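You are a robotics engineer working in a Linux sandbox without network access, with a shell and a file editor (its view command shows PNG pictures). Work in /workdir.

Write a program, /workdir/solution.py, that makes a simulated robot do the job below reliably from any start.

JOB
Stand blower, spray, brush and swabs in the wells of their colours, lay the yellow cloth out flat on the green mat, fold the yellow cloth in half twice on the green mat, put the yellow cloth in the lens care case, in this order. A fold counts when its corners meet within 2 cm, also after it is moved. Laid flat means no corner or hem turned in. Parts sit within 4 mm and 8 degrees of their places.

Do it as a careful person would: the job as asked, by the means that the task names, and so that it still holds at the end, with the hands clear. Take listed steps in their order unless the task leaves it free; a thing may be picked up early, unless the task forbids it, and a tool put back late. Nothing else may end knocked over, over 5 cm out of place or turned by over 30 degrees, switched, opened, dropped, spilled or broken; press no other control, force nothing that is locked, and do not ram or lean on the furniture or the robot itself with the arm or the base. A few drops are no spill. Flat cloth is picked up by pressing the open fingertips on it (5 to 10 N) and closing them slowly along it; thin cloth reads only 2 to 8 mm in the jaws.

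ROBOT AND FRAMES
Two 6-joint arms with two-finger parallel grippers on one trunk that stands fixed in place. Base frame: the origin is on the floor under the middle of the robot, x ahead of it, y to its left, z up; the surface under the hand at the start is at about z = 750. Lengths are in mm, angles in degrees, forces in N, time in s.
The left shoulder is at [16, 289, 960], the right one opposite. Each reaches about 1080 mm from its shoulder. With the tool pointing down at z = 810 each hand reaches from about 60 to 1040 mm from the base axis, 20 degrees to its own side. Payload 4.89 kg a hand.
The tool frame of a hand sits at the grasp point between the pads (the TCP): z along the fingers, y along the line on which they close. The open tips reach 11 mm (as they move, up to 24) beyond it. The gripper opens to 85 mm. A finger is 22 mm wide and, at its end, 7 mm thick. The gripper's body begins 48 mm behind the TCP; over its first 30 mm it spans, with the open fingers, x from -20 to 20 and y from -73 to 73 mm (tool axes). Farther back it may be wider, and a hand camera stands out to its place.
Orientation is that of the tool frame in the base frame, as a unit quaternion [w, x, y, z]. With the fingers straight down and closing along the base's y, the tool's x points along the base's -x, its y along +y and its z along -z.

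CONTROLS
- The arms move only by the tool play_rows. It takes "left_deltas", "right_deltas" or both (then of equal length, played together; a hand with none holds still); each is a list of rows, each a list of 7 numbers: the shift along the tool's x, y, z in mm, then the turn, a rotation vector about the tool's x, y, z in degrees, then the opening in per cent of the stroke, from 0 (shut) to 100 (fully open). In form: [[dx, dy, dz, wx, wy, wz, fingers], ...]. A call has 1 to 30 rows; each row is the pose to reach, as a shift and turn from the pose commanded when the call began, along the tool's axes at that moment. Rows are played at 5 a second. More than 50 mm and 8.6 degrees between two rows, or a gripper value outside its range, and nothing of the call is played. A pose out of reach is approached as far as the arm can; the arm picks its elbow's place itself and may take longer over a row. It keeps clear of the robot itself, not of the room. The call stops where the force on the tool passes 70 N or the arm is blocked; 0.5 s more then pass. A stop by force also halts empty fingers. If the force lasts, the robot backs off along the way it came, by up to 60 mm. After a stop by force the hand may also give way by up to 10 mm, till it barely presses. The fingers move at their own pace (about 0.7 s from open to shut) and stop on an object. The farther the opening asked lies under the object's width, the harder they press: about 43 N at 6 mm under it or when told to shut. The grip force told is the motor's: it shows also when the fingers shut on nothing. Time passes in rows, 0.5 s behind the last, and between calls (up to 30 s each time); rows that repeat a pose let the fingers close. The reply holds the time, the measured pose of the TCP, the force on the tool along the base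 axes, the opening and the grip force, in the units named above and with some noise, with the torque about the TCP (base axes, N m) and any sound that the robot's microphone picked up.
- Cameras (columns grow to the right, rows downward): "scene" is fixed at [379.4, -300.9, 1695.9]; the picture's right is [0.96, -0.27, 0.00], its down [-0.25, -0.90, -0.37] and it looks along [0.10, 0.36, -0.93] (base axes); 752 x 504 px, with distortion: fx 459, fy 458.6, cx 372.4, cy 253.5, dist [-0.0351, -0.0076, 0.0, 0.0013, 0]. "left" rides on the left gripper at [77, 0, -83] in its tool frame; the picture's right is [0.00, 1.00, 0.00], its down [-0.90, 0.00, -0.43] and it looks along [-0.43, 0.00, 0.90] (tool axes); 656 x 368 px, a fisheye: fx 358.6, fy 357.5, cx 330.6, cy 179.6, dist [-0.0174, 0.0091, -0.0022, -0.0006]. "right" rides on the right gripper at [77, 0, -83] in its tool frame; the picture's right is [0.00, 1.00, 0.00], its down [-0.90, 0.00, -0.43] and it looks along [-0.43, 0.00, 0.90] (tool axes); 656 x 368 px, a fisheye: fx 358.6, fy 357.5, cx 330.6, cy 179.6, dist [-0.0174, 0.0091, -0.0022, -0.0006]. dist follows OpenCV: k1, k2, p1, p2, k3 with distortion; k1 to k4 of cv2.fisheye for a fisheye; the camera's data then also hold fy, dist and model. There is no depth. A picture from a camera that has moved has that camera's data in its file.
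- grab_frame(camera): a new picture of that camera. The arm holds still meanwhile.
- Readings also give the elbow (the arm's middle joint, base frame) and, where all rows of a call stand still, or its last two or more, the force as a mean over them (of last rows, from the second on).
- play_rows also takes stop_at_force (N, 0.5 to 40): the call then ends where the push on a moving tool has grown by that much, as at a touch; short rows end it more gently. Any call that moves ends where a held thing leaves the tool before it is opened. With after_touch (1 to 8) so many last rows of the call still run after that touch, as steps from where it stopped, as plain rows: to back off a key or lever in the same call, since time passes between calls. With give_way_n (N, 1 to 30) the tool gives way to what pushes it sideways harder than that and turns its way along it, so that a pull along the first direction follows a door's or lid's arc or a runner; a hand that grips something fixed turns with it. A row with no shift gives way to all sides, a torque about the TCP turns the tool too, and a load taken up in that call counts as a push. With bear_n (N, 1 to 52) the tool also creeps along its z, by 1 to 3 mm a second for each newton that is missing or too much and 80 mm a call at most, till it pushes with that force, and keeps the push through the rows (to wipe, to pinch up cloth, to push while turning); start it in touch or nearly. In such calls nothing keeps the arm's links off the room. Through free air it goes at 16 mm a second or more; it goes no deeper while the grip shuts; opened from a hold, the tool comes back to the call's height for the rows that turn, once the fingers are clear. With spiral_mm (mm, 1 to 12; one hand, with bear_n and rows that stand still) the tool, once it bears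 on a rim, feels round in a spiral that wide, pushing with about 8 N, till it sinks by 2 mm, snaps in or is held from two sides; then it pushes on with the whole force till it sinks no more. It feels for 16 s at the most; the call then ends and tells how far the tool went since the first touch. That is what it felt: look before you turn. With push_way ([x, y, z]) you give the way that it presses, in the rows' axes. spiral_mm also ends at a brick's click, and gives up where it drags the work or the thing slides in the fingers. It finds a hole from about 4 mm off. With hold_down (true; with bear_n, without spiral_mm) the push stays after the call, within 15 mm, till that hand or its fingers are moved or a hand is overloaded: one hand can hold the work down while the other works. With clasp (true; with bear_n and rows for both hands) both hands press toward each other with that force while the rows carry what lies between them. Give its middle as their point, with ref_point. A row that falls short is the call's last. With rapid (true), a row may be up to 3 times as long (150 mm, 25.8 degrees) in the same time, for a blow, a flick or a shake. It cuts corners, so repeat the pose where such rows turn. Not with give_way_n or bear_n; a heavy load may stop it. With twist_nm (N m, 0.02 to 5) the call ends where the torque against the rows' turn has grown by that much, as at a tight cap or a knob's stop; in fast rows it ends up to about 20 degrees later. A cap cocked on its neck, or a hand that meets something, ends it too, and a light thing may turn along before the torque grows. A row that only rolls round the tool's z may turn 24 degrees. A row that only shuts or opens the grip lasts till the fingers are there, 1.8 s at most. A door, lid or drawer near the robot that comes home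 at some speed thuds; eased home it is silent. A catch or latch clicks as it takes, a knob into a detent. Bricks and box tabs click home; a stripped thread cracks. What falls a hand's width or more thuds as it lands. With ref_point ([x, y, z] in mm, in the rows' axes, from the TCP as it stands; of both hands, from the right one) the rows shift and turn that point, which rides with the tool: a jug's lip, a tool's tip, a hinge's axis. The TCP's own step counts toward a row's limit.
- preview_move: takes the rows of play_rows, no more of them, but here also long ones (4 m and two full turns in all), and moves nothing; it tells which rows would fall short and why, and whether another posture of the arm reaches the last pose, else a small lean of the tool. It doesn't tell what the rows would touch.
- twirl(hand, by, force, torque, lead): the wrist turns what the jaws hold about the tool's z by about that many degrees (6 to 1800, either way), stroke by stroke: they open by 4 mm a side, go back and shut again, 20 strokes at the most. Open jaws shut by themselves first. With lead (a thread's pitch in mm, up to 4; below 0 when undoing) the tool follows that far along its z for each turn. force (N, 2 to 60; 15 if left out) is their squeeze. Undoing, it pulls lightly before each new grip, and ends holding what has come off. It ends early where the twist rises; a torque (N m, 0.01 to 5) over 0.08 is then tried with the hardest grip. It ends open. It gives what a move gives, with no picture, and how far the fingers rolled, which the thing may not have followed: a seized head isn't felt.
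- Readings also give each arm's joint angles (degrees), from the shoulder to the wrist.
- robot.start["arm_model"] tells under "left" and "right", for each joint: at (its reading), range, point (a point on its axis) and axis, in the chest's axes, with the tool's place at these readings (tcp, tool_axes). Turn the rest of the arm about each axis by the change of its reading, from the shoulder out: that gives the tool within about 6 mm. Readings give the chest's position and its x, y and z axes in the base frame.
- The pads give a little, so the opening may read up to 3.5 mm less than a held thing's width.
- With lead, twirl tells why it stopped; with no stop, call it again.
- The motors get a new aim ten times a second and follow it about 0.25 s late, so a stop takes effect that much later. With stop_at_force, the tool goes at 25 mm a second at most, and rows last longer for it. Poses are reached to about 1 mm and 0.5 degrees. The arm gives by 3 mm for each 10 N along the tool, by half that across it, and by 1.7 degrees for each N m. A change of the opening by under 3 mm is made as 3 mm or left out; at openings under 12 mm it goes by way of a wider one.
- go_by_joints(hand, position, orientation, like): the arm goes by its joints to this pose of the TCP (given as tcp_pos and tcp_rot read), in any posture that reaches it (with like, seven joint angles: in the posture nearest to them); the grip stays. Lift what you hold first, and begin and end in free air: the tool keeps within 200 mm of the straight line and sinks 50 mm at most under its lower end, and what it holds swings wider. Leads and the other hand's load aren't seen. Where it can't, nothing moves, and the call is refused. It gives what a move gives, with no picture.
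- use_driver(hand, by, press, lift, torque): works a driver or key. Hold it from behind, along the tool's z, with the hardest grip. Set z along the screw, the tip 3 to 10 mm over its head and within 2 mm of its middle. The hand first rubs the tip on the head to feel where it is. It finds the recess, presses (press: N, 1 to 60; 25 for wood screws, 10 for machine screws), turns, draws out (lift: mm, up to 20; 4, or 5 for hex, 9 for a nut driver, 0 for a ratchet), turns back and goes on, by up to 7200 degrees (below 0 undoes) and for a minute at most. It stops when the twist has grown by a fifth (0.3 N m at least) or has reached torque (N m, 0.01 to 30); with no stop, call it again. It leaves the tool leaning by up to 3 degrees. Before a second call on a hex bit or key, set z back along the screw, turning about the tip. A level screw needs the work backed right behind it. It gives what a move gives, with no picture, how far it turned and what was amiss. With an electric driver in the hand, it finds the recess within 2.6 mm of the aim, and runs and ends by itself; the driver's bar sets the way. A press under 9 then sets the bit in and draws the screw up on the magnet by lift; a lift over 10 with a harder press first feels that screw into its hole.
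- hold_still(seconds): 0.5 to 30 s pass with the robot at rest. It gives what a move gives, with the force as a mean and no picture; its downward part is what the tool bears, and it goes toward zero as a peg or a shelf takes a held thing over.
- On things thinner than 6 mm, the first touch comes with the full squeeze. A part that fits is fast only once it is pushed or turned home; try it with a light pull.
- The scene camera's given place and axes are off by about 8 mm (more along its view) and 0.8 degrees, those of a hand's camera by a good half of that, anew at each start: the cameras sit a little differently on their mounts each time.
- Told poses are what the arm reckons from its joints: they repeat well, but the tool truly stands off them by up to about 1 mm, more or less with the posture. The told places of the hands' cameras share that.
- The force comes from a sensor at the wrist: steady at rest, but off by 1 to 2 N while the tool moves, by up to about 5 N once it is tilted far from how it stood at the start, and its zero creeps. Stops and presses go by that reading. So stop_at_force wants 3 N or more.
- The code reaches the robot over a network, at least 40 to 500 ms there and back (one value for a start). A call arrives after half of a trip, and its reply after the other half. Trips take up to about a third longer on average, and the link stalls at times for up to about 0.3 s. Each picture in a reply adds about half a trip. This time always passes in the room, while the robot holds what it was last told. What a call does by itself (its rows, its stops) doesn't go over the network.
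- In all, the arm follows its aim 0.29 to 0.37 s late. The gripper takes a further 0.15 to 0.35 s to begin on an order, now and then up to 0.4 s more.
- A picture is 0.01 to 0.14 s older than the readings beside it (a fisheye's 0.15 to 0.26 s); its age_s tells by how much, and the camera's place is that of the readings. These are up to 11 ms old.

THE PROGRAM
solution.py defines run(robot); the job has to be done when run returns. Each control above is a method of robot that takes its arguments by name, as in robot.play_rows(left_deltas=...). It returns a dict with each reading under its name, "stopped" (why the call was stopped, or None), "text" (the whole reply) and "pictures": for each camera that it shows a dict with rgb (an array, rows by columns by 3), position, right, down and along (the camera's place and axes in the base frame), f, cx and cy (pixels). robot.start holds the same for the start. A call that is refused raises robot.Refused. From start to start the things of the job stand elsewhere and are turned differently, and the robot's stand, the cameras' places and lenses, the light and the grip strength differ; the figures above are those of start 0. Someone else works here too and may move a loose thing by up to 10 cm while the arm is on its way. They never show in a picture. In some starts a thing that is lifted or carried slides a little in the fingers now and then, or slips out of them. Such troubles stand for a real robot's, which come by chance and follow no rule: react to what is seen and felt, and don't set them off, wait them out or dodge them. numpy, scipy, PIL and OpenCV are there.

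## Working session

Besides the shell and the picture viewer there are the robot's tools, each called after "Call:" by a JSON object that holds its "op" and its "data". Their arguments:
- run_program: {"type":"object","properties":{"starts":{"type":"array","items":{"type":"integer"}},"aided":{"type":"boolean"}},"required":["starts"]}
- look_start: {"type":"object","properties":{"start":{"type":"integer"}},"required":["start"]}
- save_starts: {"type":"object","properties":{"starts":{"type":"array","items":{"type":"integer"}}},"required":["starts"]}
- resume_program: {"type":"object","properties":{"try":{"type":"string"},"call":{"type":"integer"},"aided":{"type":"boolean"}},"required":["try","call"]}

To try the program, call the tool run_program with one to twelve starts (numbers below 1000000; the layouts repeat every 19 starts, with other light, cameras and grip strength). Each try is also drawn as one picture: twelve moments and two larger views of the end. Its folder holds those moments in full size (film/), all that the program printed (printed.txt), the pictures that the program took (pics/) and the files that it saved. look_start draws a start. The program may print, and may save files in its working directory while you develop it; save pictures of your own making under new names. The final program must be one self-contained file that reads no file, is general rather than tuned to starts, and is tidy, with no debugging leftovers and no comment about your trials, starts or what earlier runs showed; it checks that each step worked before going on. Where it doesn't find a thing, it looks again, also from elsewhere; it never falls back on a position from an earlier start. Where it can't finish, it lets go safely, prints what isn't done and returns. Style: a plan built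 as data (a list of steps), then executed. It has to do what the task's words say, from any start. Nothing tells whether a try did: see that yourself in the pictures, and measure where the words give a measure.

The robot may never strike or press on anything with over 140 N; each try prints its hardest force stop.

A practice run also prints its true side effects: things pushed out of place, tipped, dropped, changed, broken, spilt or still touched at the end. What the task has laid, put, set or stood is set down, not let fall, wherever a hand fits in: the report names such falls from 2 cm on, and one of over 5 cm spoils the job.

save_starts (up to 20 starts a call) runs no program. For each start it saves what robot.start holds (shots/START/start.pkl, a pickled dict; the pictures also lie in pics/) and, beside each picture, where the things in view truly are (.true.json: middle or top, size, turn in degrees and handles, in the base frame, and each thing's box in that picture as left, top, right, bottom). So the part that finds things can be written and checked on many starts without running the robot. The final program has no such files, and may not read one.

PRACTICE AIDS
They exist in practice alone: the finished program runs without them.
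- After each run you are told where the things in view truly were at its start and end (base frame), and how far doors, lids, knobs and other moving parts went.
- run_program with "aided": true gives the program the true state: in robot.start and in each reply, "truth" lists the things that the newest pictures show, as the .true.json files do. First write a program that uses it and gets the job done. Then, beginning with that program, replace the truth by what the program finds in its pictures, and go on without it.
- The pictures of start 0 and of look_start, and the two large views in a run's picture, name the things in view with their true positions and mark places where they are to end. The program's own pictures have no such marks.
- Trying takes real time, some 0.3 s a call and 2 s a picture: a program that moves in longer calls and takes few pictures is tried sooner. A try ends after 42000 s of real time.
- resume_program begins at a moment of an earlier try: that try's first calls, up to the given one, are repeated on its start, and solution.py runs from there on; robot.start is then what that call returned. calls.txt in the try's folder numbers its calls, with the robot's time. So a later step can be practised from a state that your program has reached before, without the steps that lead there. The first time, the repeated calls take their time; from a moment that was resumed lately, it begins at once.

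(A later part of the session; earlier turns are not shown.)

```bash
cd /workdir/dev; cat e28.py; echo ------; cat e29.py; echo -----; cat /tmp/mk29.py; echo ----
```

```text
B = lambda stroke, contact, lean, order='both': dict(kind='B', stroke=stroke, contact=contact, lean=lean, order=order)
A = dict(kind='A', lean=25)
F = dict(kind='F', lean=25, contact=-4)
TABLE = {
 171: [B(12, 4, 25), B(15, 4, 25)], 172: [B(12, 4, 25), A], 173: [B(12, 4, 25), F], 175: [B(15, 4, 25), A],
 176: [B(15, 5, 25), F], 178: [B(9, 3, 25), B(14, 4, 25)], 179: [B(9, 3, 32), B(14, 4, 32)], 181: [B(12, 4, 32), F],
 183: [B(12, 4, 25, 'right'), A], 184: [B(15, 4, 32), B(10, 3, 25)], 186: [B(12, 3, 25, 'right'), B(15, 4, 25)], 188: [B(18, 6, 25), B(12, 4, 25)],
}
class Late(BaseException): pass
_play = Rig.play
def _timed(s, rows, options):
    if time.time() - T0 > 3700: raise Late
    return _play(s, rows, options)
Rig.play = _timed
def lens(oc): return np.sort(norm(oc - np.roll(oc, -1, 0))).round() if oc is not None else np.zeros(4)
def hem_seen(view, near, across):
    plan = Plan(view, near, 50, MAT_Z + 1.5, 0.5)
    offsets = plan.xy[yellow_patch(plan)] - near
    aside = cross(across, offsets)
    found = [(offsets[np.abs(aside - t) < 1] @ across).min(initial=25) for t in (-26, -23, -20, 20, 23, 26)]
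    note('HEM', np.array(found))
    return near + across * max(np.median(found[:3]), np.median(found[3:]))
def bare_lower_hem(rig, hem, across, stroke):
    touch_down(rig, {'right': Pose(at(hem + across * 43, CLEAR_Z), heading(across) - 90, 54.0)}, 7)
    pressed = rig.aim['right']
    rig.go('right', *[pressed._replace(pos=pressed.pos + at(across * stroke * k / 4, 0), gap=pressed.gap - stroke * k / 2) for k in (1, 2)], hold=2, bear_n=7)
    spy(rig, 'right'); spy(rig, 'left'); ct('rucked')
    rig.go('right', rig.changed('right', 30), step=15)
def look_at_hem(rig, grip, hem, across):
    rig.go('right', backed(standing(grip, grip.pos, MAT_Z), 55), hold=2)
    return hem_seen(rig.view('right'), hem, across)
def tent(rig, across, rise):
    low = rig.aim['left']
    rig.go('left', standing(low, tip_of(low)[:2] - across * (112 - np.sqrt(112 ** 2 - rise ** 2)), MAT_Z + rise), step=10, hold=1)
def take(b, v):
    rig = b.rig; more = 11 * unit(v['lean'])[0]
    fold, hem = crease_ends(b.cloth); across = unit(heading(fold - hem)); note('ENDS', fold, hem, v)
    grips_at = lambda hem, contact: facing(fold - across * (5 + more), hem + across * (contact + more), 40., v['lean'])
    grips = grips_at(hem, 6); still_there(b, grips)
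    if v['kind'] == 'B':
        bare_lower_hem(rig, hem, across, v['stroke'])
        hem = look_at_hem(rig, grips['right'], hem, across); ct('bared')
        grips = grips_at(hem, v['contact'])
        if v['order'] == 'both':
            touch_down(rig, grips, 7); spy(rig, 'right'); ct('pressed'); ok = shut_on_cloth(rig, HANDS, 7)
        else:
            touch_down(rig, {'right': grips['right']}, 7); spy(rig, 'right'); ct('pressed'); ok = shut_on_cloth(rig, ['right'], 7); spy(rig, 'right'); ct('right pinched')
            touch_down(rig, {'left': grips['left']}, 7); ok = shut_on_cloth(rig, ['left'], 7) and ok
    elif v['kind'] == 'A':
        touch_down(rig, grips, 7); ok = shut_on_cloth(rig, ['left'], 7); tent(rig, across, 60); spy(rig, 'right'); ct('tent')
        rig.go('right', rig.aim['right'], hold=3, bear_n=7); ok = shut_on_cloth(rig, ['right'], 7) and ok
    else:
        touch_down(rig, {'left': grips['left']}, 7); ok = shut_on_cloth(rig, ['left'], 7); tent(rig, across, 60)
        hem = look_at_hem(rig, grips['right'], hem, across); ct('tent')
        touch_down(rig, {'right': grips_at(hem, v['contact'])['right']}, 7); spy(rig, 'right'); ct('pressed'); ok = shut_on_cloth(rig, ['right'], 7) and ok
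    rig.settle(*HANDS); spy(rig, 'left'); spy(rig, 'right'); sides = lens(ct('hem pinched')); note('SIDES', ok, sides, [rig.width(h) for h in HANDS])
    return ok and sides[3] - sides[2] < 16 and sides[3] < 226
def taut(rig, leans):
    fold, hem = (tip_of(rig.aim[hand]) for hand in HANDS); across = unit(heading(fold - hem))
    def holding(span):
        return {hand: with_tips_at(rig.changed(hand, lean=across * lean), at(fold[:2] - across * back, MAT_Z + 70))
                for hand, lean, back in (('left', leans[0], 0), ('right', leans[1], span))}
    rig.move(together(holding(norm(fold - hem))), step=15, hold=1); spy(rig, 'right'); ct('lifted')
    rig.move(together(holding(norm(fold - hem) + 36)), step=2, stop_at_force=3)
    span = norm(tip_of(rig.aim['left']) - tip_of(rig.aim['right'])) - 2
    rig.move(together(holding(span)))
    note('TAUT2', norm(fold - hem), span, [rig.width(h) for h in HANDS]); spy(rig, 'left'); spy(rig, 'right'); ct('taut')
def iron(b, strip):
    rig = b.rig; along = unit(strip.angle + 90); half = strip.size[1] / 2
    grips = facing(strip.middle + along * (half - 33), strip.middle - along * (half - 33), 64., 20)
    touch_down(rig, grips, 7); stroke = CLOTH_SIDE / 2 - half + 10
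    rig.move({h: [rig.changed(h, pos=rig.aim[h].pos + at(along * OUTWARD[h] * stroke, 0))] for h in HANDS}, step=3, hold=1, bear_n=7)
    rig.move({h: [rig.changed(h, 45)] for h in HANDS}, step=20)
def fold2(b, variants):
    rig = b.rig
    for k, v in enumerate(variants):
        good = take(b, v)
        if good or k == len(variants) - 1 and all(rig.pinches(h) for h in HANDS): break
        if v['kind'] != 'B': rig.go('left', standing(rig.aim['left'], tip_of(rig.aim['left'])[:2] + unit(b.cloth.angle) * 17, MAT_Z + 14), step=10)
        release(rig, HANDS, 40); see_cloth(b, b.cloth.middle); note('GAPS put back', gaps(ct('back')), b.cloth.size)
        iron(b, b.cloth); see_cloth(b, b.cloth.middle); note('GAPS ironed', gaps(ct('ironed')), b.cloth.size)
        if not is_strip(b.cloth): raise Spoiled
    else: raise Spoiled
    taut(rig, (-v['lean'], v['lean']) if v['kind'] == 'B' else (-23, 2) if v['kind'] == 'F' else (-23, 12))
    middle = b.on_mat(-25, HOME_Y)
    packet = drape(b, 0, middle, 17, V['roll'])
    b.own_corners = [middle - turned([CLOTH_SIDE / 4] * 2, b.mat.angle)]
    note('GAPS fold2', gaps(ct('fold2')), packet.size, packet.area / packet.size.prod()); peer(b)
    if not is_packet(packet): raise Spoiled
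def run(robot):
    global FLAT_ROUNDS
    b = Bench(Spy(robot)); variants = TABLE[START]; V.update(tol1=[20, 22], tol2=35, roll=25, flip=3, peer=True); FLAT_ROUNDS = 8
    try:
        survey(b); make_room(b)
        for cycle in range(2):
            try:
                try: lay_flat(b)
                except Trouble as e:
                    note('NOT FLAT', e)
                    if not is_flat(see_cloth(b, b.cloth.middle), 14): continue
                save_state(b, f'flat{cycle}'); fold_once(b); save_state(b, f'strip{cycle}')
                fold2(b, variants); save_state(b, f'packet{cycle}')
                pack(b); note('PACKED'); save_state(b, f'tray{cycle}'); break
            except (Spoiled, Slipped, Blocked, Trouble, robot.Refused) as e:
                note('SETBACK', repr(e), traceback.format_exc()[-300:])
                if time.time() - T0 > 2400: break
                if not isinstance(e, Spoiled): give_up_hold(b)
    except Late: note('LATE')
    except BaseException: note(traceback.format_exc()); print('exception')
------
def lenient(f):
    def g(b):
        try: f(b)
        except Exception as e:
            note('TROUBLE', e, traceback.format_exc()[-500:]); print('trouble', e)
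            if f is lay_flat and not is_flat(see_cloth(b, b.cloth.middle), 14): raise
            if f is not lay_flat: clear_hands(b)
    return g
class Late(BaseException): pass
_play = Rig.play
def _timed(s, rows, options):
    if time.time() - T0 > 5300: raise Late
    return _play(s, rows, options)
Rig.play = _timed
def run(robot):
    global FLAT_ROUNDS, ITEM_TRIES
    first = (4, 5.5, 7)[START % 3]
    b = Bench(Spy(robot)); V.update(tol2=35, flip=3, peer=False, fold2=((15, first), (15, first - 2.5), (17, 5), (14, 1)), regrip=((18, 16.), (22, 26.))[START % 2])
    note('V', V); FLAT_ROUNDS = 10; ITEM_TRIES = 5
    plan = [s._replace(action=lenient(s.action)) if 1 <= k <= 7 else s for k, s in enumerate(PLAN)]
    try: print(len(execute(b, plan)), 'left'); b.park(*HANDS)
    except Late: note('LATE'); print('late')
    except BaseException: note(traceback.format_exc()); print('exception')
-----
import sys; sys.argv=['x','191']; sys.path.insert(0,'/workdir/dev')
from mock import *
import shutil
exec(open('/workdir/dev/e29.py').read(), lib.__dict__)
path='/workdir/runs/007_start64/state_room.pkl'
def bench(shapes):
    m=Mock(shapes,pickle.load(open(path,'rb'))['readings']); b=load_state(Spy(m),path); b.rig.mounts={}; return b,m
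lib.locate_case=lambda bench,hand,view=None: bench.case
lib.find_case=lambda *a: None
lib.TWO_LAYERS=1.5
def stage(f,shapes,pushes=()):
    b,m=bench(shapes); pushes=list(pushes); di=lib.smooth
    def d(*a): di(*a); m.shapes=pushes.pop(0)
    lib.smooth=d
    if f is not lay_flat: see_cloth(b,shapes[0].mean(0))
    f(b); lib.smooth=di; print('done',f.__name__,round(DEV['t']),end='; '); shutil.copy('log.txt',f'log_{f.__name__}.txt'); return b
for roll,flip in ((25,3),):
    V.update(roll=roll,flip=flip,peer=True)
    stage(lay_flat,[rec('007_start64/v117'),rec('007_start49/v161'),box_corners([564,2],[232,246],2)],[[box_corners([545,2],[246,246],1)]])
    stage(fold_once,[box_corners([545,2],[246,246],1),box_corners([545,6],[128,246],35)])
    stage(fold_again,[box_corners([545,6],[128,246],35),box_corners([520,-4],[126,126],1)])
    b,m=bench([0]); tray=on_case(b.case,TRAY_MIDDLE)
    b=stage(pack,[box_corners([520,-4],[126,126],1),box_corners(tray,[126,126],b.case.angle)])
b,m=bench([box_corners([545,2],[246,246],1)]); see_cloth(b,np.array([545,2.]))
dab(b,b.cloth,box_corner(b.cloth,1,1))
roll_aside(b,'left',ITEMS[2],Sight(np.array([600,100,763.]),np.array([1.,0,0])),90); print(finger_rooms(b,Pose(np.array([600,100,780.]),0,42.)))
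lib.TWO_LAYERS=2.5
for f,sh in ((fold_again,[box_corners([545,6],[128,246],35)]),(pack,[box_corners([520,-4],[126,126],1)])):
    try: stage(f,sh)
    except Spoiled: print('spoiled as expected',f.__name__,DEV['t']); shutil.copy('log.txt',f'log2_{f.__name__}.txt')
----
```

```bash
cd /workdir/dev; sed -n 1,330p src/40_items.py
```

```text
# ---------------------------------------------------------------- the work place

CLEAR_Z = 905.0     # a hand's grasp point at this height passes over everything on the table
ITEM_TRIES = 8


class Bench:
    """The robot and what is known of the things before it."""

    def __init__(self, robot):
        self.rig = Rig(robot)
        self.mat = None
        self.case = None
        self.case_home = None
        self.loose = {}     # item name -> where it stands on the table
        self.stood = []     # the items in their wells
        self.heap = np.zeros((0, 2))
        self.cloth = None
        self.ridge = 0      # which hem of the cloth was held last: 1 the far one, -1 the near one
        self.own_corners = []   # where the corners of the folded cloth lie
        self.busy = None    # the hand that carries something
        self.outlooks = itertools.cycle([(0, 280), (-110, 400), (110, 170)])

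    def on_mat(self, x, y):
        return self.mat.middle + turned([x, y], self.mat.angle)

    def idle_gap(self, hand):
        return self.rig.aim[hand].gap if hand == self.busy else OPEN

    def rest_pose(self, hand):
        return Pose(np.array([340.0, OUTWARD[hand] * 520, 1030.0]), 0.0, self.idle_gap(hand))

    def park(self, *hands):
        rig = self.rig
        away = [hand for hand in hands if norm(rig.aim[hand].pos - self.rest_pose(hand).pos) > 10]
        if away:
            rig.move({hand: rig.over(hand, self.rest_pose(hand), CLEAR_Z) for hand in away})

    def within_reach(self, hand, pose):
        """A pose, drawn toward the shoulder as far as needed."""
        for _ in range(40):
            if self.rig.reaches(hand, pose):
                break
            pose = pose._replace(pos=pose.pos + at(unit(heading(self.rig.shoulder[hand] - pose.pos)), 0) * 10)
        return pose

    def look(self, hand, pose):
        pose = pose._replace(gap=self.idle_gap(hand))
        self.rig.go(hand, *self.rig.over(hand, pose, CLEAR_Z), hold=2)
        return self.rig.view(hand)

    def look_at(self, hand, xy, height, yaw=0.0):
        """A view with a place in the middle of the part of the picture that the fingers leave free."""
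        return self.look(hand, self.within_reach(hand, camera_over(xy, height, yaw, 0.3 * (height - TABLE_Z))))

    def overview(self):
        """Views of the whole work place, from the scene camera and from both hands, each time from elsewhere."""
        ahead, aside = next(self.outlooks)
        self.park(*HANDS)
        return [self.rig.view('scene'), *[self.look_at(hand, self.on_mat(ahead, OUTWARD[hand] * aside), 1150) for hand in HANDS]]


def survey(bench):
    """Finds the mat, measures how the cameras sit, then finds the case, the items and the cloth."""
    rig = bench.rig
    start_views = [View(picture) for picture in rig.robot.start['pictures'].values()]
    bench.park(*HANDS)
    shots = [('scene', rig.picture('scene'))]
    ahead = np.array([600.0, 0.0])
    mat = find_mat([View(shots[0][1])], ahead, 500) or find_mat(start_views, ahead, 500)
    for hand in HANDS:
        if mat is None:
            mat = find_mat([bench.look_at(hand, ahead + [0, OUTWARD[hand] * 100], 1250)], ahead, 500)
            bench.park(hand)
    if mat is None:
        raise Trouble('the green mat is not in sight')
    bench.mat = mat
    for yaw, height, back in ((80, 1010, 90), (0, 1100, 130), (-80, 1050, 110)):
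        rig.move({hand: [camera_over(bench.on_mat(-40, OUTWARD[hand] * 240), height, OUTWARD[hand] * yaw, back)]
                  for hand in HANDS}, hold=2)
        shots += [(hand, rig.picture(hand)) for hand in HANDS]
    rig.mounts, misses = fit_mounts(shots, mat.middle)
    note('mounts', rig.mounts, len(misses), np.median(misses))
    views = [View(picture, rig.mounts[name]) for name, picture in shots]
    bench.mat = find_mat(views, mat.middle, 300) or mat
    bench.case = find_case(views[:1] + views[1::2], bench.on_mat(0, 250), 300)
    if bench.case is None:
        locate_case(bench, 'left')
    take_stock(bench, views[:1] + views[2::2], bench.on_mat(0, -280), 300)


def take_stock(bench, views, near, half):
    """Notes where the loose items and the cloth are."""
    for item in ITEMS:
        if item not in bench.stood:
            place = find_item(views, item, near, half, exclude=lambda xy: in_case(bench, xy))
            if place is not None:
                bench.loose[item.name] = place
    plan = Plan(views[0], near, half, TABLE_Z + 15, 10.0)
    bench.heap = plan.xy[largest_patch(is_colour(plan.rgb, 'yellow'))]


def in_case(bench, xy):
    return box_distance(xy, bench.case.middle, CASE_SIZE, bench.case.angle) < 8


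def locate_case(bench, hand, view=None):
    """Finds the case again: in a given view, then from above, then from everywhere."""
    near = bench.case.middle if bench.case else bench.on_mat(0, 250)
    case = view and find_case([view], near, 130)
    case = case or find_case([bench.look_at(hand, near, 1100)], near, 200)
    case = case or find_case(bench.overview(), bench.on_mat(0, 200), 450)
    if not case:
        raise Trouble('the lens care case is not in sight')
    bench.case = case
    return case


# ---------------------------------------------------------------- standing the items

def obstacles(bench, but=None):
    """Places, radii and top heights of what stands about."""
    things = [(bench.loose[i.name], i.width / 2, TABLE_Z + item_height(i))
              for i in ITEMS if i.name in bench.loose and i is not but]
    things += [(on_case(bench.case, i.well), i.width / 2, CASE_FLOOR_Z + item_height(i)) for i in bench.stood]
    return things


def hand_clearance(bench, xy, yaw, but=None):
    """The room between a low hand (fingers, knuckles and camera) and the things that stand about."""
    room = [min(box_distance(place, xy, (34, 136), yaw), box_distance(place, xy - unit(yaw) * 70, (50, 40), yaw) + 25) - radius
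            for place, radius, _ in obstacles(bench, but)]
    return min(room, default=100.0)


def grasp_yaw(bench, hand, item, place, liked):
    def merit(yaw):
        tips = place + np.outer([-1, 1], unit(yaw + 90)) * (item.width / 2 + 16)
        cloth = min(norm(bench.heap[:, None] - tips).min(initial=30.0), 30)
        return min(hand_clearance(bench, place, yaw, item), 25) + 0.4 * cloth - 0.02 * abs(yaw - liked)
    return max(bench.rig.bearing(hand, place) + np.arange(-140, 141, 10), key=merit)


def carry_path(bench, item, start, goal):
    """Poses that take an item from one pose to another, as low as the things on the way allow."""
    count = int(max(norm(goal.pos[:2] - start.pos[:2]) / 15, 1)) + 1
    poses = [between(start, goal, share) for share in np.linspace(0, 1, count + 1)]
    xy = np.array([pose.pos[:2] for pose in poses])
    foot = np.full(len(xy), MAT_Z + 12)
    foot[box_distance(xy, bench.case.middle, CASE_SIZE, bench.case.angle) < 45] = CASE_TOP_Z + 14
    if len(bench.heap):
        foot[norm(xy[:, None] - bench.heap).min(axis=1) < item.width / 2 + 12] = TABLE_Z + 70
    for place, radius, top in obstacles(bench, item):
        for k, pose in enumerate(poses):
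            if norm(xy[k] - place) < radius + item.width / 2 + 8 or \
                    box_distance(place, xy[k], (30, item.width + 24), pose.yaw) < radius + 4:
                foot[k] = max(foot[k], top + 10)
            elif box_distance(place, xy[k], (40, 140), pose.yaw) < radius + 6:
                foot[k] = max(foot[k], top - item.grip_height - 5)
    foot = ndimage.maximum_filter1d(foot, 3)
    foot = np.max(foot - 15 * np.abs(np.arange(len(xy))[:, None] - np.arange(len(xy))), axis=1)
    lifted = [pose._replace(pos=at(pose.pos, z + item.grip_height)) for pose, z in zip(poses, foot)]
    bends = [k for k in range(len(xy)) if k in (0, len(xy) - 1) or abs(foot[k - 1] - 2 * foot[k] + foot[k + 1]) > 1]
    return [lifted[k] for k in bends] + [goal]


def holds(rig, hand, item):
    return -4.5 < rig.width(hand) - item.width < 7


def backed(pose, length):
    """A pose drawn back along its fingers."""
    return pose._replace(pos=pose.pos - rotation(pose).apply([0, 0, length]))


def seize(bench, hand, item, grip):
    """Goes on to a grip and shuts the fingers on an item; False if they meet something or miss it."""
    rig = bench.rig
    if not rig.go(hand, grip, step=5, stop_at_force=5):
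        rig.go(hand, grip._replace(gap=item.width + 6), grip._replace(gap=item.width - 7), hold=1)
        if holds(rig, hand, item):
            bench.loose.pop(item.name, None)
            bench.busy = hand
            return True
    rig.go(hand, rig.changed(hand, gap=grip.gap), backed(grip, 70))
    return False


def let_go(bench, hand, item):
    """Opens the fingers round an item and draws them clear of it."""
    rig, bench.busy = bench.rig, None
    loose = rig.changed(hand, gap=min(item.width + 24, 60))
    rig.go(hand, loose, hold=2)
    rig.go(hand, backed(loose, item_height(item) - item.grip_height + 35), step=15)


def put_down(bench, hand, item):
    """Lowers the held item till it touches, and lets go."""
    bench.rig.go(hand, bench.rig.changed(hand, -45), step=4, stop_at_force=4)
    let_go(bench, hand, item)


def set_down(bench, hand, item):
    """Stands the held item on a free place of the mat; it may hang lower in the fingers than it was taken."""
    rig, place = bench.rig, free_spot(bench, item)
    above = rig.changed(hand, pos=at(place, MAT_Z + item.grip_height + 10))
    rig.go(hand, *[pose._replace(pos=pose.pos + 25 * UP) for pose in carry_path(bench, item, rig.aim[hand], above)], step=30)
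    put_down(bench, hand, item)
    bench.loose[item.name] = place


def room_at(bench, item, xy):
    """How far a place is from the other things."""
    return min(*[norm(xy - place) - radius for place, radius, _ in obstacles(bench, item)],
               box_distance(xy, bench.case.middle, CASE_SIZE, bench.case.angle) + 20,
               norm(bench.heap - xy).min(initial=200.0) + 20)


def mat_places(bench):
    return [bench.on_mat(x - 10, y - 20) for x, y in grid((80, 20), (100, 20))]


def free_spot(bench, item):
    """A place on the mat, clear of other things, that both hands reach."""
    places = [xy for xy in mat_places(bench) if all(bench.rig.reaches(h, Pose(at(xy, CLEAR_Z), 0.0, OPEN), 25) for h in HANDS)]
    return max(places, key=lambda xy: min(room_at(bench, item, xy), 95) - 0.05 * norm(xy - bench.on_mat(-40, -60)))


def nearest_hand(bench, xy):
    return min(HANDS, key=lambda hand: norm(xy - bench.rig.shoulder[hand][:2]))


def tug_cloth_off(bench, hand, item):
    """Draws the cloth a little away from an item that it touches."""
    rig, place = bench.rig, bench.loose[item.name]
    view = bench.look(hand, camera_over(place, 1030, rig.yaws(hand, place, heading(bench.heap.mean(axis=0) - place), 360)[0], 12))
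    plan = Plan(view, place, 150, TABLE_Z + 25, 2.0)
    yellow = ndimage.binary_opening(is_colour(plan.rgb, 'yellow'), np.ones((3, 3)))
    note('cloth gap', norm(plan.xy[yellow] - place).min(initial=99.0) - item.width / 2)
    if norm(plan.xy[yellow] - place).min(initial=99.0) > item.width / 2 + 8:
        return
    inner = plan.xy[ndimage.binary_erosion(yellow, iterations=7)]
    for xy in sorted(inner, key=lambda xy: abs(norm(xy - place) - 55))[:400:10]:
        end = xy + unit(heading(bench.heap.mean(axis=0) - place)) * 45
        for yaw in rig.yaws(hand, xy, heading(place - xy), 45):
            if all(hand_clearance(bench, p, yaw) > 12 and rig.reaches(hand, Pose(at(p, CLEAR_Z), yaw, 0.0)) for p in (xy, end)):
                if pinch(rig, {hand: Pose(at(xy, CLEAR_Z), yaw, 40.0)}):
                    rig.go(hand, rig.changed(hand, pos=at(end, rig.aim[hand].pos[2] + 10)), step=8)
                    release(rig, [hand], 44)
                return


def pick_item(bench, hand, item, liked_yaw):
    """Takes an upright item from the table; False if it is not standing where it was last seen, or is missed."""
    rig = bench.rig
    gap = item.width + 24
    if norm(bench.heap - bench.loose[item.name]).min(initial=99.0) < item.width / 2 + 25:
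        tug_cloth_off(bench, hand, item)
    place, height = bench.loose[item.name], CLEAR_Z
    for _ in range(5):
        yaw = grasp_yaw(bench, hand, item, place, liked_yaw) if height == CLEAR_Z else rig.aim[hand].yaw
        pose = Pose(at(place, height), yaw, gap)
        if not rig.reaches(hand, pose):
            return False
        rig.go(hand, *(rig.over(hand, pose, CLEAR_Z) if height == CLEAR_Z else [pose]), hold=2)
        view = rig.view(hand)
        seen = find_item([view], item, place, 130, exclude=lambda xy: in_case(bench, xy))
        if seen is None or norm(seen - place) < 15 and not stands_at(view, item, at(seen, TABLE_Z), bench.case, 15):
            break
        shift, place = norm(seen - place), seen
        bench.loose[item.name] = place
        if height < CLEAR_Z and shift < 4:
            rig.go(hand, pose._replace(pos=at(place, height)))
            if seize(bench, hand, item, rig.changed(hand, pos=at(place, TABLE_Z + item.grip_height))):
                return True
            break
        height = CLEAR_Z if shift > 15 else TABLE_Z + item_height(item) + tip_reach(gap) + 8
    del bench.loose[item.name]
    return False


def well_poses(bench, hand, item):
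    """Where the hand holds an item to look at its well, and where the item then stands in it."""
    well = on_case(bench.case, item.well)
    for yaw in (*bench.rig.yaws(hand, well, bench.case.angle + 180, 360), *bench.rig.yaws(hand, well, bench.case.angle, 360)):
        across = unit(bench.case.angle + 90)
        looking = Pose(at(well - 45 * across, CASE_TOP_Z + 18 + item.grip_height), yaw, item.width - 7)
        seated = looking._replace(pos=at(well, CASE_FLOOR_Z + item.grip_height))
        if all(bench.rig.reaches(hand, p._replace(pos=at(p.pos, CLEAR_Z + 20))) for p in (looking, seated)):
            return looking, seated
    return None


def lower_into(rig, hand, mouth):
    """Lowers an item from 9 mm over its well, feeling round the rim if it catches; True once it is in."""
    def depth():
        return mouth.pos[2] - 9 - rig.pos(hand)[2]

    rig.go(hand, mouth._replace(pos=at(mouth.pos, rig.aim[hand].pos[2])), mouth, step=15, hold=1)
    rig.go(hand, mouth._replace(pos=mouth.pos - [0, 0, 38]), step=3, stop_at_force=5)
    caught = depth()
    note('depth', caught)
    if caught > 11:
        return True
    rig.go(hand, rig.aim[hand], hold=2, bear_n=9, spiral_mm=5)
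    note('spiral', depth(), rig.pos(hand) - mouth.pos)
    return depth() > min(caught + 9, 11)


def put_in_well(bench, hand, item, allowance):
    """Stands the held item in its well; False if it had to be put down elsewhere."""
    rig = bench.rig
    empty = [i for i in ITEMS if i not in bench.stood]
    for _ in range(3):
        poses = well_poses(bench, hand, item)
        if poses is None:
            break
        looking, seated = poses
        rig.go(hand, *carry_path(bench, item, rig.aim[hand], looking), step=35, hold=2)
        view = rig.view(hand)
        slide = slid_by(view, item, rig.pos(hand) - item.grip_height * UP, bench.case, allowance)
        if slide is None:
            break
        case = find_well(view, bench.case, item, empty)
        if case is None:
            rig.go(hand, rig.changed(hand, 170), hold=2)
            locate_case(bench, hand, rig.view(hand))
            continue
```

```bash
cd /workdir/dev; sed -n 330,630p src/40_items.py
```

```text
            continue
        bench.case = case
        height = WELL_TOP_Z + 9 + item.grip_height + max(slide - 2, 0)
        if lower_into(rig, hand, seated._replace(pos=at(on_case(case, item.well), height))):
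            let_go(bench, hand, item)
            return True
        rig.go(hand, rig.changed(hand, 30), step=15)
        break
    set_down(bench, hand, item)
    return False


def stands_in_well(bench, hand, item):
    """Looks at a well from its side, and from another side if that shows something amiss."""
    rig = bench.rig
    for side in (-1, 1):
        well = on_case(bench.case, item.well)
        pose = camera_over(well + unit(bench.case.angle + 90) * side * 120, 1010,
                           rig.yaws(hand, well, bench.case.angle)[0], 50)
        view = bench.look(hand, bench.within_reach(hand, pose))
        case = locate_case(bench, hand, view)
        if stands_at(view, item, at(on_case(case, item.well), CASE_FLOOR_Z), case, 6.5):
            return True
    return False


def stand_item(bench, item):
    rig = bench.rig
    for attempt in range(ITEM_TRIES):
        try:
            if item.name not in bench.loose and not set_upright(bench, item):
                continue
            above = Pose(at(bench.loose[item.name], CLEAR_Z), 0.0, OPEN)
            takers = [hand for hand in HANDS[::-1] if rig.reaches(hand, above, 20)]
            if not takers:
                raise Trouble(f'the {item.name} is out of reach')
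            hand = next((h for h in takers if well_poses(bench, h, item)), takers[0])
            bench.park(other(hand))
            poses = well_poses(bench, hand, item)
            if (pick_item(bench, hand, item, poses[0].yaw if poses else rig.aim[hand].yaw)
                    and put_in_well(bench, hand, item, 0.06 * min(attempt, 4)) and stands_in_well(bench, hand, item)):
                bench.stood.append(item)
                return
        except (Slipped, Blocked) as mishap:
            note('MISHAP', mishap)
            bench.loose.pop(item.name, None)
            clear_hands(bench)
    raise Trouble(f'the {item.name} does not stand in its well')


def check_items(bench):
    """Stands again what no longer stands properly in its well."""
    bench.park('right')
    row = on_case(bench.case, (0, -60))
    view = bench.look('left', bench.within_reach('left', camera_over(row, 1080, bench.rig.yaws('left', row, bench.case.angle)[0], 80)))
    case = locate_case(bench, 'left', view)
    for item in list(bench.stood):
        if not stands_at(view, item, at(on_case(case, item.well), CASE_FLOOR_Z), case, 6.5):
            bench.park('right')
            if not stands_in_well(bench, 'left', item):
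                bench.stood.remove(item)
                stand_item(bench, item)


def clear_hands(bench):
    """After a mishap: opens the hands where they are and draws them back, up and apart."""
    rig, bench.busy = bench.rig, None
    for hand in HANDS:
        rig.sync(hand)
        for move in (lambda: rig.changed(hand, gap=min(rig.width(hand) + 30, OPEN)), lambda: backed(rig.aim[hand], 40),
                     lambda: rig.changed(hand, pos=rig.aim[hand].pos + [0, OUTWARD[hand] * 25, 60])):
            with contextlib.suppress(Slipped, Blocked):
                rig.go(hand, move(), step=20, hold=1)


# ---------------------------------------------------------------- fallen items

def sight_item(bench, item, near=None):
    """How an item lies or stands, from two close views of each patch of its colour in turn."""
    if near is None:
        views = bench.overview()
        bench.case = find_case(views, bench.case.middle, 130) or bench.case
        places = paint_places(views, item, bench.case, bench.mat.middle)
        upright = find_item(views[::2], item, bench.on_mat(0, -280), 300, exclude=lambda xy: in_case(bench, xy))
        places = places if upright is None else [upright, *[xy for xy in places if norm(xy - upright) > 45]]
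    for place in [near] if near is not None else places[:5]:
        hand = nearest_hand(bench, place)
        if bench.rig.reaches(hand, Pose(at(place, CLEAR_Z), 0.0, OPEN)):
            bench.park(other(hand))
            sight = fit_item([bench.look_at(hand, place + [0, side], 1000) for side in (-75, 75)], item, place, bench.case)
            if sight:
                return sight
    return None if near is None else sight_item(bench, item)


def ground_under(bench, sight):
    """The level above which fingers stay round an item: the mat, the case's floor or, if it lies on them, the case's walls."""
    body = sight.foot + 32 * sight.axis
    if not in_case(bench, body[:2]):
        return MAT_Z
    return CASE_TOP_Z - 1 if body[2] > CASE_TOP_Z + 3 else CASE_FLOOR_Z + 2


def grip_on(bench, item, sight, yaw, lean):
    """The pose that has the fingertips round an item's body, leaning toward its foot and clear of the ground."""
    pose = Pose(None, yaw, item.width + 20, -unit(heading(sight.axis)) * lean)
    way = rotation(pose).apply([0, 0, 1])
    tips = sight.foot + sight.axis * (item.grip_height - 23) + way * 13 * norm(np.cross(way, sight.axis))
    lowest = ground_under(bench, sight) + 2 + 11 * unit(lean)[1]
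    return pose._replace(pos=tips - way * (max(lowest - tips[2], 0) / -way[2] + 23))


def erecting(bench, hand, item, sight):
    """The grip on a lying item, the pose in which it then stands on the same spot, and the room for both; or None."""
    xy, way, tilt = (sight.foot + 30 * sight.axis)[:2], heading(sight.axis), tilt_of(sight.axis)
    for yaw in bench.rig.yaws(hand, xy, way, 360):
        grip = grip_on(bench, item, sight, yaw, min(tilt - 35, 55))
        stand = grip._replace(lean=grip.lean + unit(way) * tilt)
        foot = (rotation(stand) * rotation(grip).inv()).apply(sight.foot - grip.pos)
        stand = stand._replace(pos=at(xy, MAT_Z + 12) - foot, gap=item.width - 7)
        if all(bench.rig.reaches(hand, pose._replace(pos=at(pose.pos, z)), 25) for pose in (grip, stand) for z in (780, CLEAR_Z)):
            swept = xy + np.outer(np.linspace(-150, 120, 10), unit(way))
            beyond = box_distance(swept, bench.on_mat(-100, 0), MAT_SIZE + [200, 60], bench.mat.angle).max()
            return grip, stand, min(*(room_at(bench, item, p) - 75 for p in swept), -beyond)
    return None


def finger_rooms(bench, grip):
    """How far the ways of the left and the right finger of an upright hand are from the case's walls and wells."""
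    rims = [np.linspace(a, b, 100) for a, b in CASE_WALLS] + [item.well + item.well_radius * CIRCLE for item in ITEMS]
    reach = grip.gap / 2 + 10
    return [box_distance(on_case(bench.case, np.concatenate(rims)), grip.pos[:2] + unit(grip.yaw + side) * reach / 2,
                         (22, reach), grip.yaw).min() for side in (90, -90)]


def roll_aside(bench, hand, item, sight, way):
    """Rolls a lying item along a heading, in two strokes of the fingertips; tells the place."""
    rig, body = bench.rig, sight.foot + 35 * sight.axis
    top = standing(Pose(None, rig.yaws(hand, body, way)[0], 14.0), body[:2] + unit(way) * 2, body[2] + item.width / 2)
    for length in (18, 34):
        rig.go(hand, *rig.over(hand, backed(top, 12), rig.aim[hand].pos[2]))
        rig.go(hand, backed(top, -8), step=3, stop_at_force=3)
        rig.go(hand, rig.changed(hand, pos=rig.aim[hand].pos + at(unit(way) * length, 0)), step=4, hold=1, bear_n=3)
        rig.go(hand, rig.changed(hand, 40), step=20)
    return body[:2] + unit(way) * 25


def fetch(bench, item, sight):
    """Lays a lying item where there is room to stand it up, or rolls it to where it can be taken; tells the place."""
    rig, way = bench.rig, heading(sight.axis)
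    options = []
    for hand, xy, goal in itertools.product(HANDS, mat_places(bench)[::3], range(-135, 136, 45)):
        plan = erecting(bench, hand, item, Sight(at(xy - 30 * unit(goal), MAT_Z + item.width / 2), at(unit(goal), 0)))
        for yaw in rig.yaws(hand, sight.foot, way) if plan else []:
            grip = grip_on(bench, item, sight, yaw, 0)
            laid = Pose(at(xy, grip.pos[2] + 8), yaw + wrap(goal - way), item.width - 7)
            if all(rig.reaches(hand, pose._replace(pos=at(pose.pos, CLEAR_Z))) for pose in (grip, laid)):
                options.append((min(plan[2], 25) + min(hand_clearance(bench, grip.pos[:2], yaw, item), 10)
                                - 0.03 * abs(laid.yaw - yaw) - 0.02 * norm(laid.pos - grip.pos), hand, grip, laid))
    if not options:
        raise Trouble(f'the {item.name} lies out of reach')
    _, hand, grip, laid = max(options, key=lambda option: option[0])
    bench.park(other(hand))
    rig.go(hand, *rig.over(hand, backed(grip, 45), CLEAR_Z))
    left, right = finger_rooms(bench, grip)
    note('rooms', left, right)
    if min(left, right) < 1 and tip_of(grip)[2] < CASE_TOP_Z - 1 or not seize(bench, hand, item, grip):
        return roll_aside(bench, hand, item, sight, grip.yaw + (90 if left > right else -90))
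    way_there = np.linspace(grip.pos[:2], laid.pos[:2], 12)
    crowded = any(norm(way_there - place).min() < radius + 85 for place, radius, _ in obstacles(bench, item))
    rig.go(hand, *rig.over(hand, laid, CLEAR_Z if crowded else grip.pos[2] + 42), step=25)
    rig.go(hand, rig.changed(hand, -45), step=3, stop_at_force=4)
    let_go(bench, hand, item)
    return laid.pos[:2]


def set_upright(bench, item):
    """Finds an item that is lost, has fallen or sits askew, and stands it on the mat; False if that fails."""
    rig, near = bench.rig, None
    for fetched in range(4):
        sight = sight_item(bench, item, near)
        if sight is None:
            return False
        xy, tilt = sight.foot[:2], tilt_of(sight.axis)
        note('SIGHT', sight, tilt)
        if tilt < 12 and not in_case(bench, xy):
            bench.loose[item.name] = xy
            return True
        if tilt < 50:
            hand = nearest_hand(bench, xy)
            bench.park(other(hand))
            grip = grip_on(bench, item, sight, grasp_yaw(bench, hand, item, xy, rig.yaws(hand, xy, bench.case.angle)[0]), tilt)
            rig.go(hand, *rig.over(hand, backed(grip, 65), CLEAR_Z))
            if not seize(bench, hand, item, grip):
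                return False
            rig.go(hand, backed(rig.aim[hand], 30), backed(rig.aim[hand], 40)._replace(lean=(0.0, 0.0)), step=10)
            set_down(bench, hand, item)
            return True
        plans = [(hand, *plan) for hand in HANDS if (plan := erecting(bench, hand, item, sight))]
        hand, grip, stand, room = max(plans, key=lambda plan: plan[3], default=(None, None, None, -np.inf))
        if room > -25 * min(fetched, 2) and not in_case(bench, xy):
            bench.park(other(hand))
            rig.go(hand, *rig.over(hand, backed(grip, 45), CLEAR_Z))
            if not seize(bench, hand, item, grip):
                return False
            rig.go(hand, rig.changed(hand, 22), stand._replace(pos=stand.pos + 8 * UP), stand, step=15)
            put_down(bench, hand, item)
            bench.loose[item.name] = (sight.foot + 30 * sight.axis)[:2]
            return True
        near = fetch(bench, item, sight)
    return False


# ---------------------------------------------------------------- making room on the mat

WORK_SIZE = MAT_SIZE + [40, -10]


def free_table(views, case, near):
    """A map of how far each place is from anything that lies on the table, the case apart."""
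    plans = [Plan(view, near, 420, TABLE_Z, 3.0) for view in views]
    bare = np.any([(is_colour(p.rgb, 'wood') | is_colour(p.rgb, 'green')) & p.seen for p in plans], axis=0)
    bare |= box_distance(plans[0].xy, case.middle, CASE_SIZE, case.angle) < 18
    return plans[0], ndimage.distance_transform_edt(~ndimage.binary_opening(~bare, np.ones((4, 4)))) * 3.0


def slide_case(bench, goal):
    """Takes the case by a wall of its tray and slides it to a place."""
    rig, hand = bench.rig, 'left'
    bench.park(other(hand))
    for attempt in range(5):
        case = locate_case(bench, hand)
        miss, turn = norm(goal.middle - case.middle), wrap(goal.angle - case.angle)
        if miss < 12 + 4 * attempt and abs(turn) < 6 + 3 * attempt:
            return
        grips = []
        for local, along in (((0, -136), 0), ((-98.5, -45), 90), ((98.5, -45), 90)):
            xy = on_case(case, local)
            for yaw in rig.yaws(hand, xy, case.angle + along):
                pose = Pose(at(xy, CASE_TOP_Z + 6), yaw, 24.0)
                end = Pose(at(on_case(goal, local), CASE_TOP_Z + 10), yaw + turn, 0.0)
                if all(rig.reaches(hand, p._replace(pos=at(p.pos, CLEAR_Z))) for p in (pose, end)):
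                    crowding = max(24 - norm(bench.cloth.outline - xy).min(), 0) if bench.cloth else 0
                    grips.append((min(hand_clearance(bench, xy, yaw), 50) - 0.3 * xy[1] - 0.05 * abs(yaw) - 10 * crowding, pose, end))
        if not grips or attempt == 4:
            break
        _, pose, end = max(grips, key=lambda grip: grip[0])
        with contextlib.suppress(Slipped, Blocked):
            rig.go(hand, *rig.over(hand, backed(pose, 26), CLEAR_Z))
            if not rig.go(hand, pose, step=5, stop_at_force=6):
                rig.go(hand, pose._replace(gap=0.0), hold=1)
                if rig.width(hand) > 0.4:
                    rig.go(hand, rig.changed(hand, 4), hold=2)
                    rig.go(hand, between(rig.aim[hand], end, 0.03), between(rig.aim[hand], end, 0.97), end, step=8)
                    rig.go(hand, rig.changed(hand, -4), step=2)
        rig.go(hand, rig.changed(hand, gap=24.0))
        rig.go(hand, rig.changed(hand, 40))
    raise Trouble('the case could not be slid')


def make_room(bench):
    """Slides the case off the part of the mat that the cloth needs."""
    bench.park('right')
    view = bench.look_at('left', bench.case.middle + [30, 60], 1150)
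    case = locate_case(bench, 'left', view)
    rim = np.concatenate([on_case(case, np.linspace(a, b, 25)) for a, b in CASE_WALLS[:4]])

    wells = on_case(case, [item.well for item in ITEMS])

    def overlap(shift):
        """How far the case is in the way of the cloth, or its items in the way of a hand's camera."""
        return max(0, *(-box_distance(points + shift, bench.mat.middle, WORK_SIZE + [0, 2 * more], bench.mat.angle).min()
                        for points, more in ((rim, 0), (wells, 78))))

    if overlap(np.zeros(2)) < 15:
        return
    views = [view, bench.look_at('left', case.middle + [60, 140], 1120, -70), bench.rig.view('scene')]
    plan, room = free_table(views, case, case.middle + [0, 60])
    front = turned(rim - bench.mat.middle, -bench.mat.angle)[:, 0].min() + MAT_SIZE[0] / 2
    over_table = rim[turned(rim - bench.mat.middle, -bench.mat.angle)[:, 0] > 50 - MAT_SIZE[0] / 2]

    def cost(shift):
        tight = max(15 - min(plan.read(room, over_table + shift * [1, share]).min() for share in (0.5, 1)), 0)
        return norm(shift) + 6 * overlap(shift) + 30 * tight + 30 * max(min(front, 0) - front - shift[0], 0)

    shift = min(grid((60, 10), (110, 5)) + [-20, 110], key=cost)
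    note('shift', shift, cost(shift))
    bench.case_home = bench.case_home or case
    slide_case(bench, Spot(case.middle + shift, case.angle))


def case_back(bench):
    if bench.case_home is not None:
        slide_case(bench, bench.case_home)
        bench.case_home = None
```

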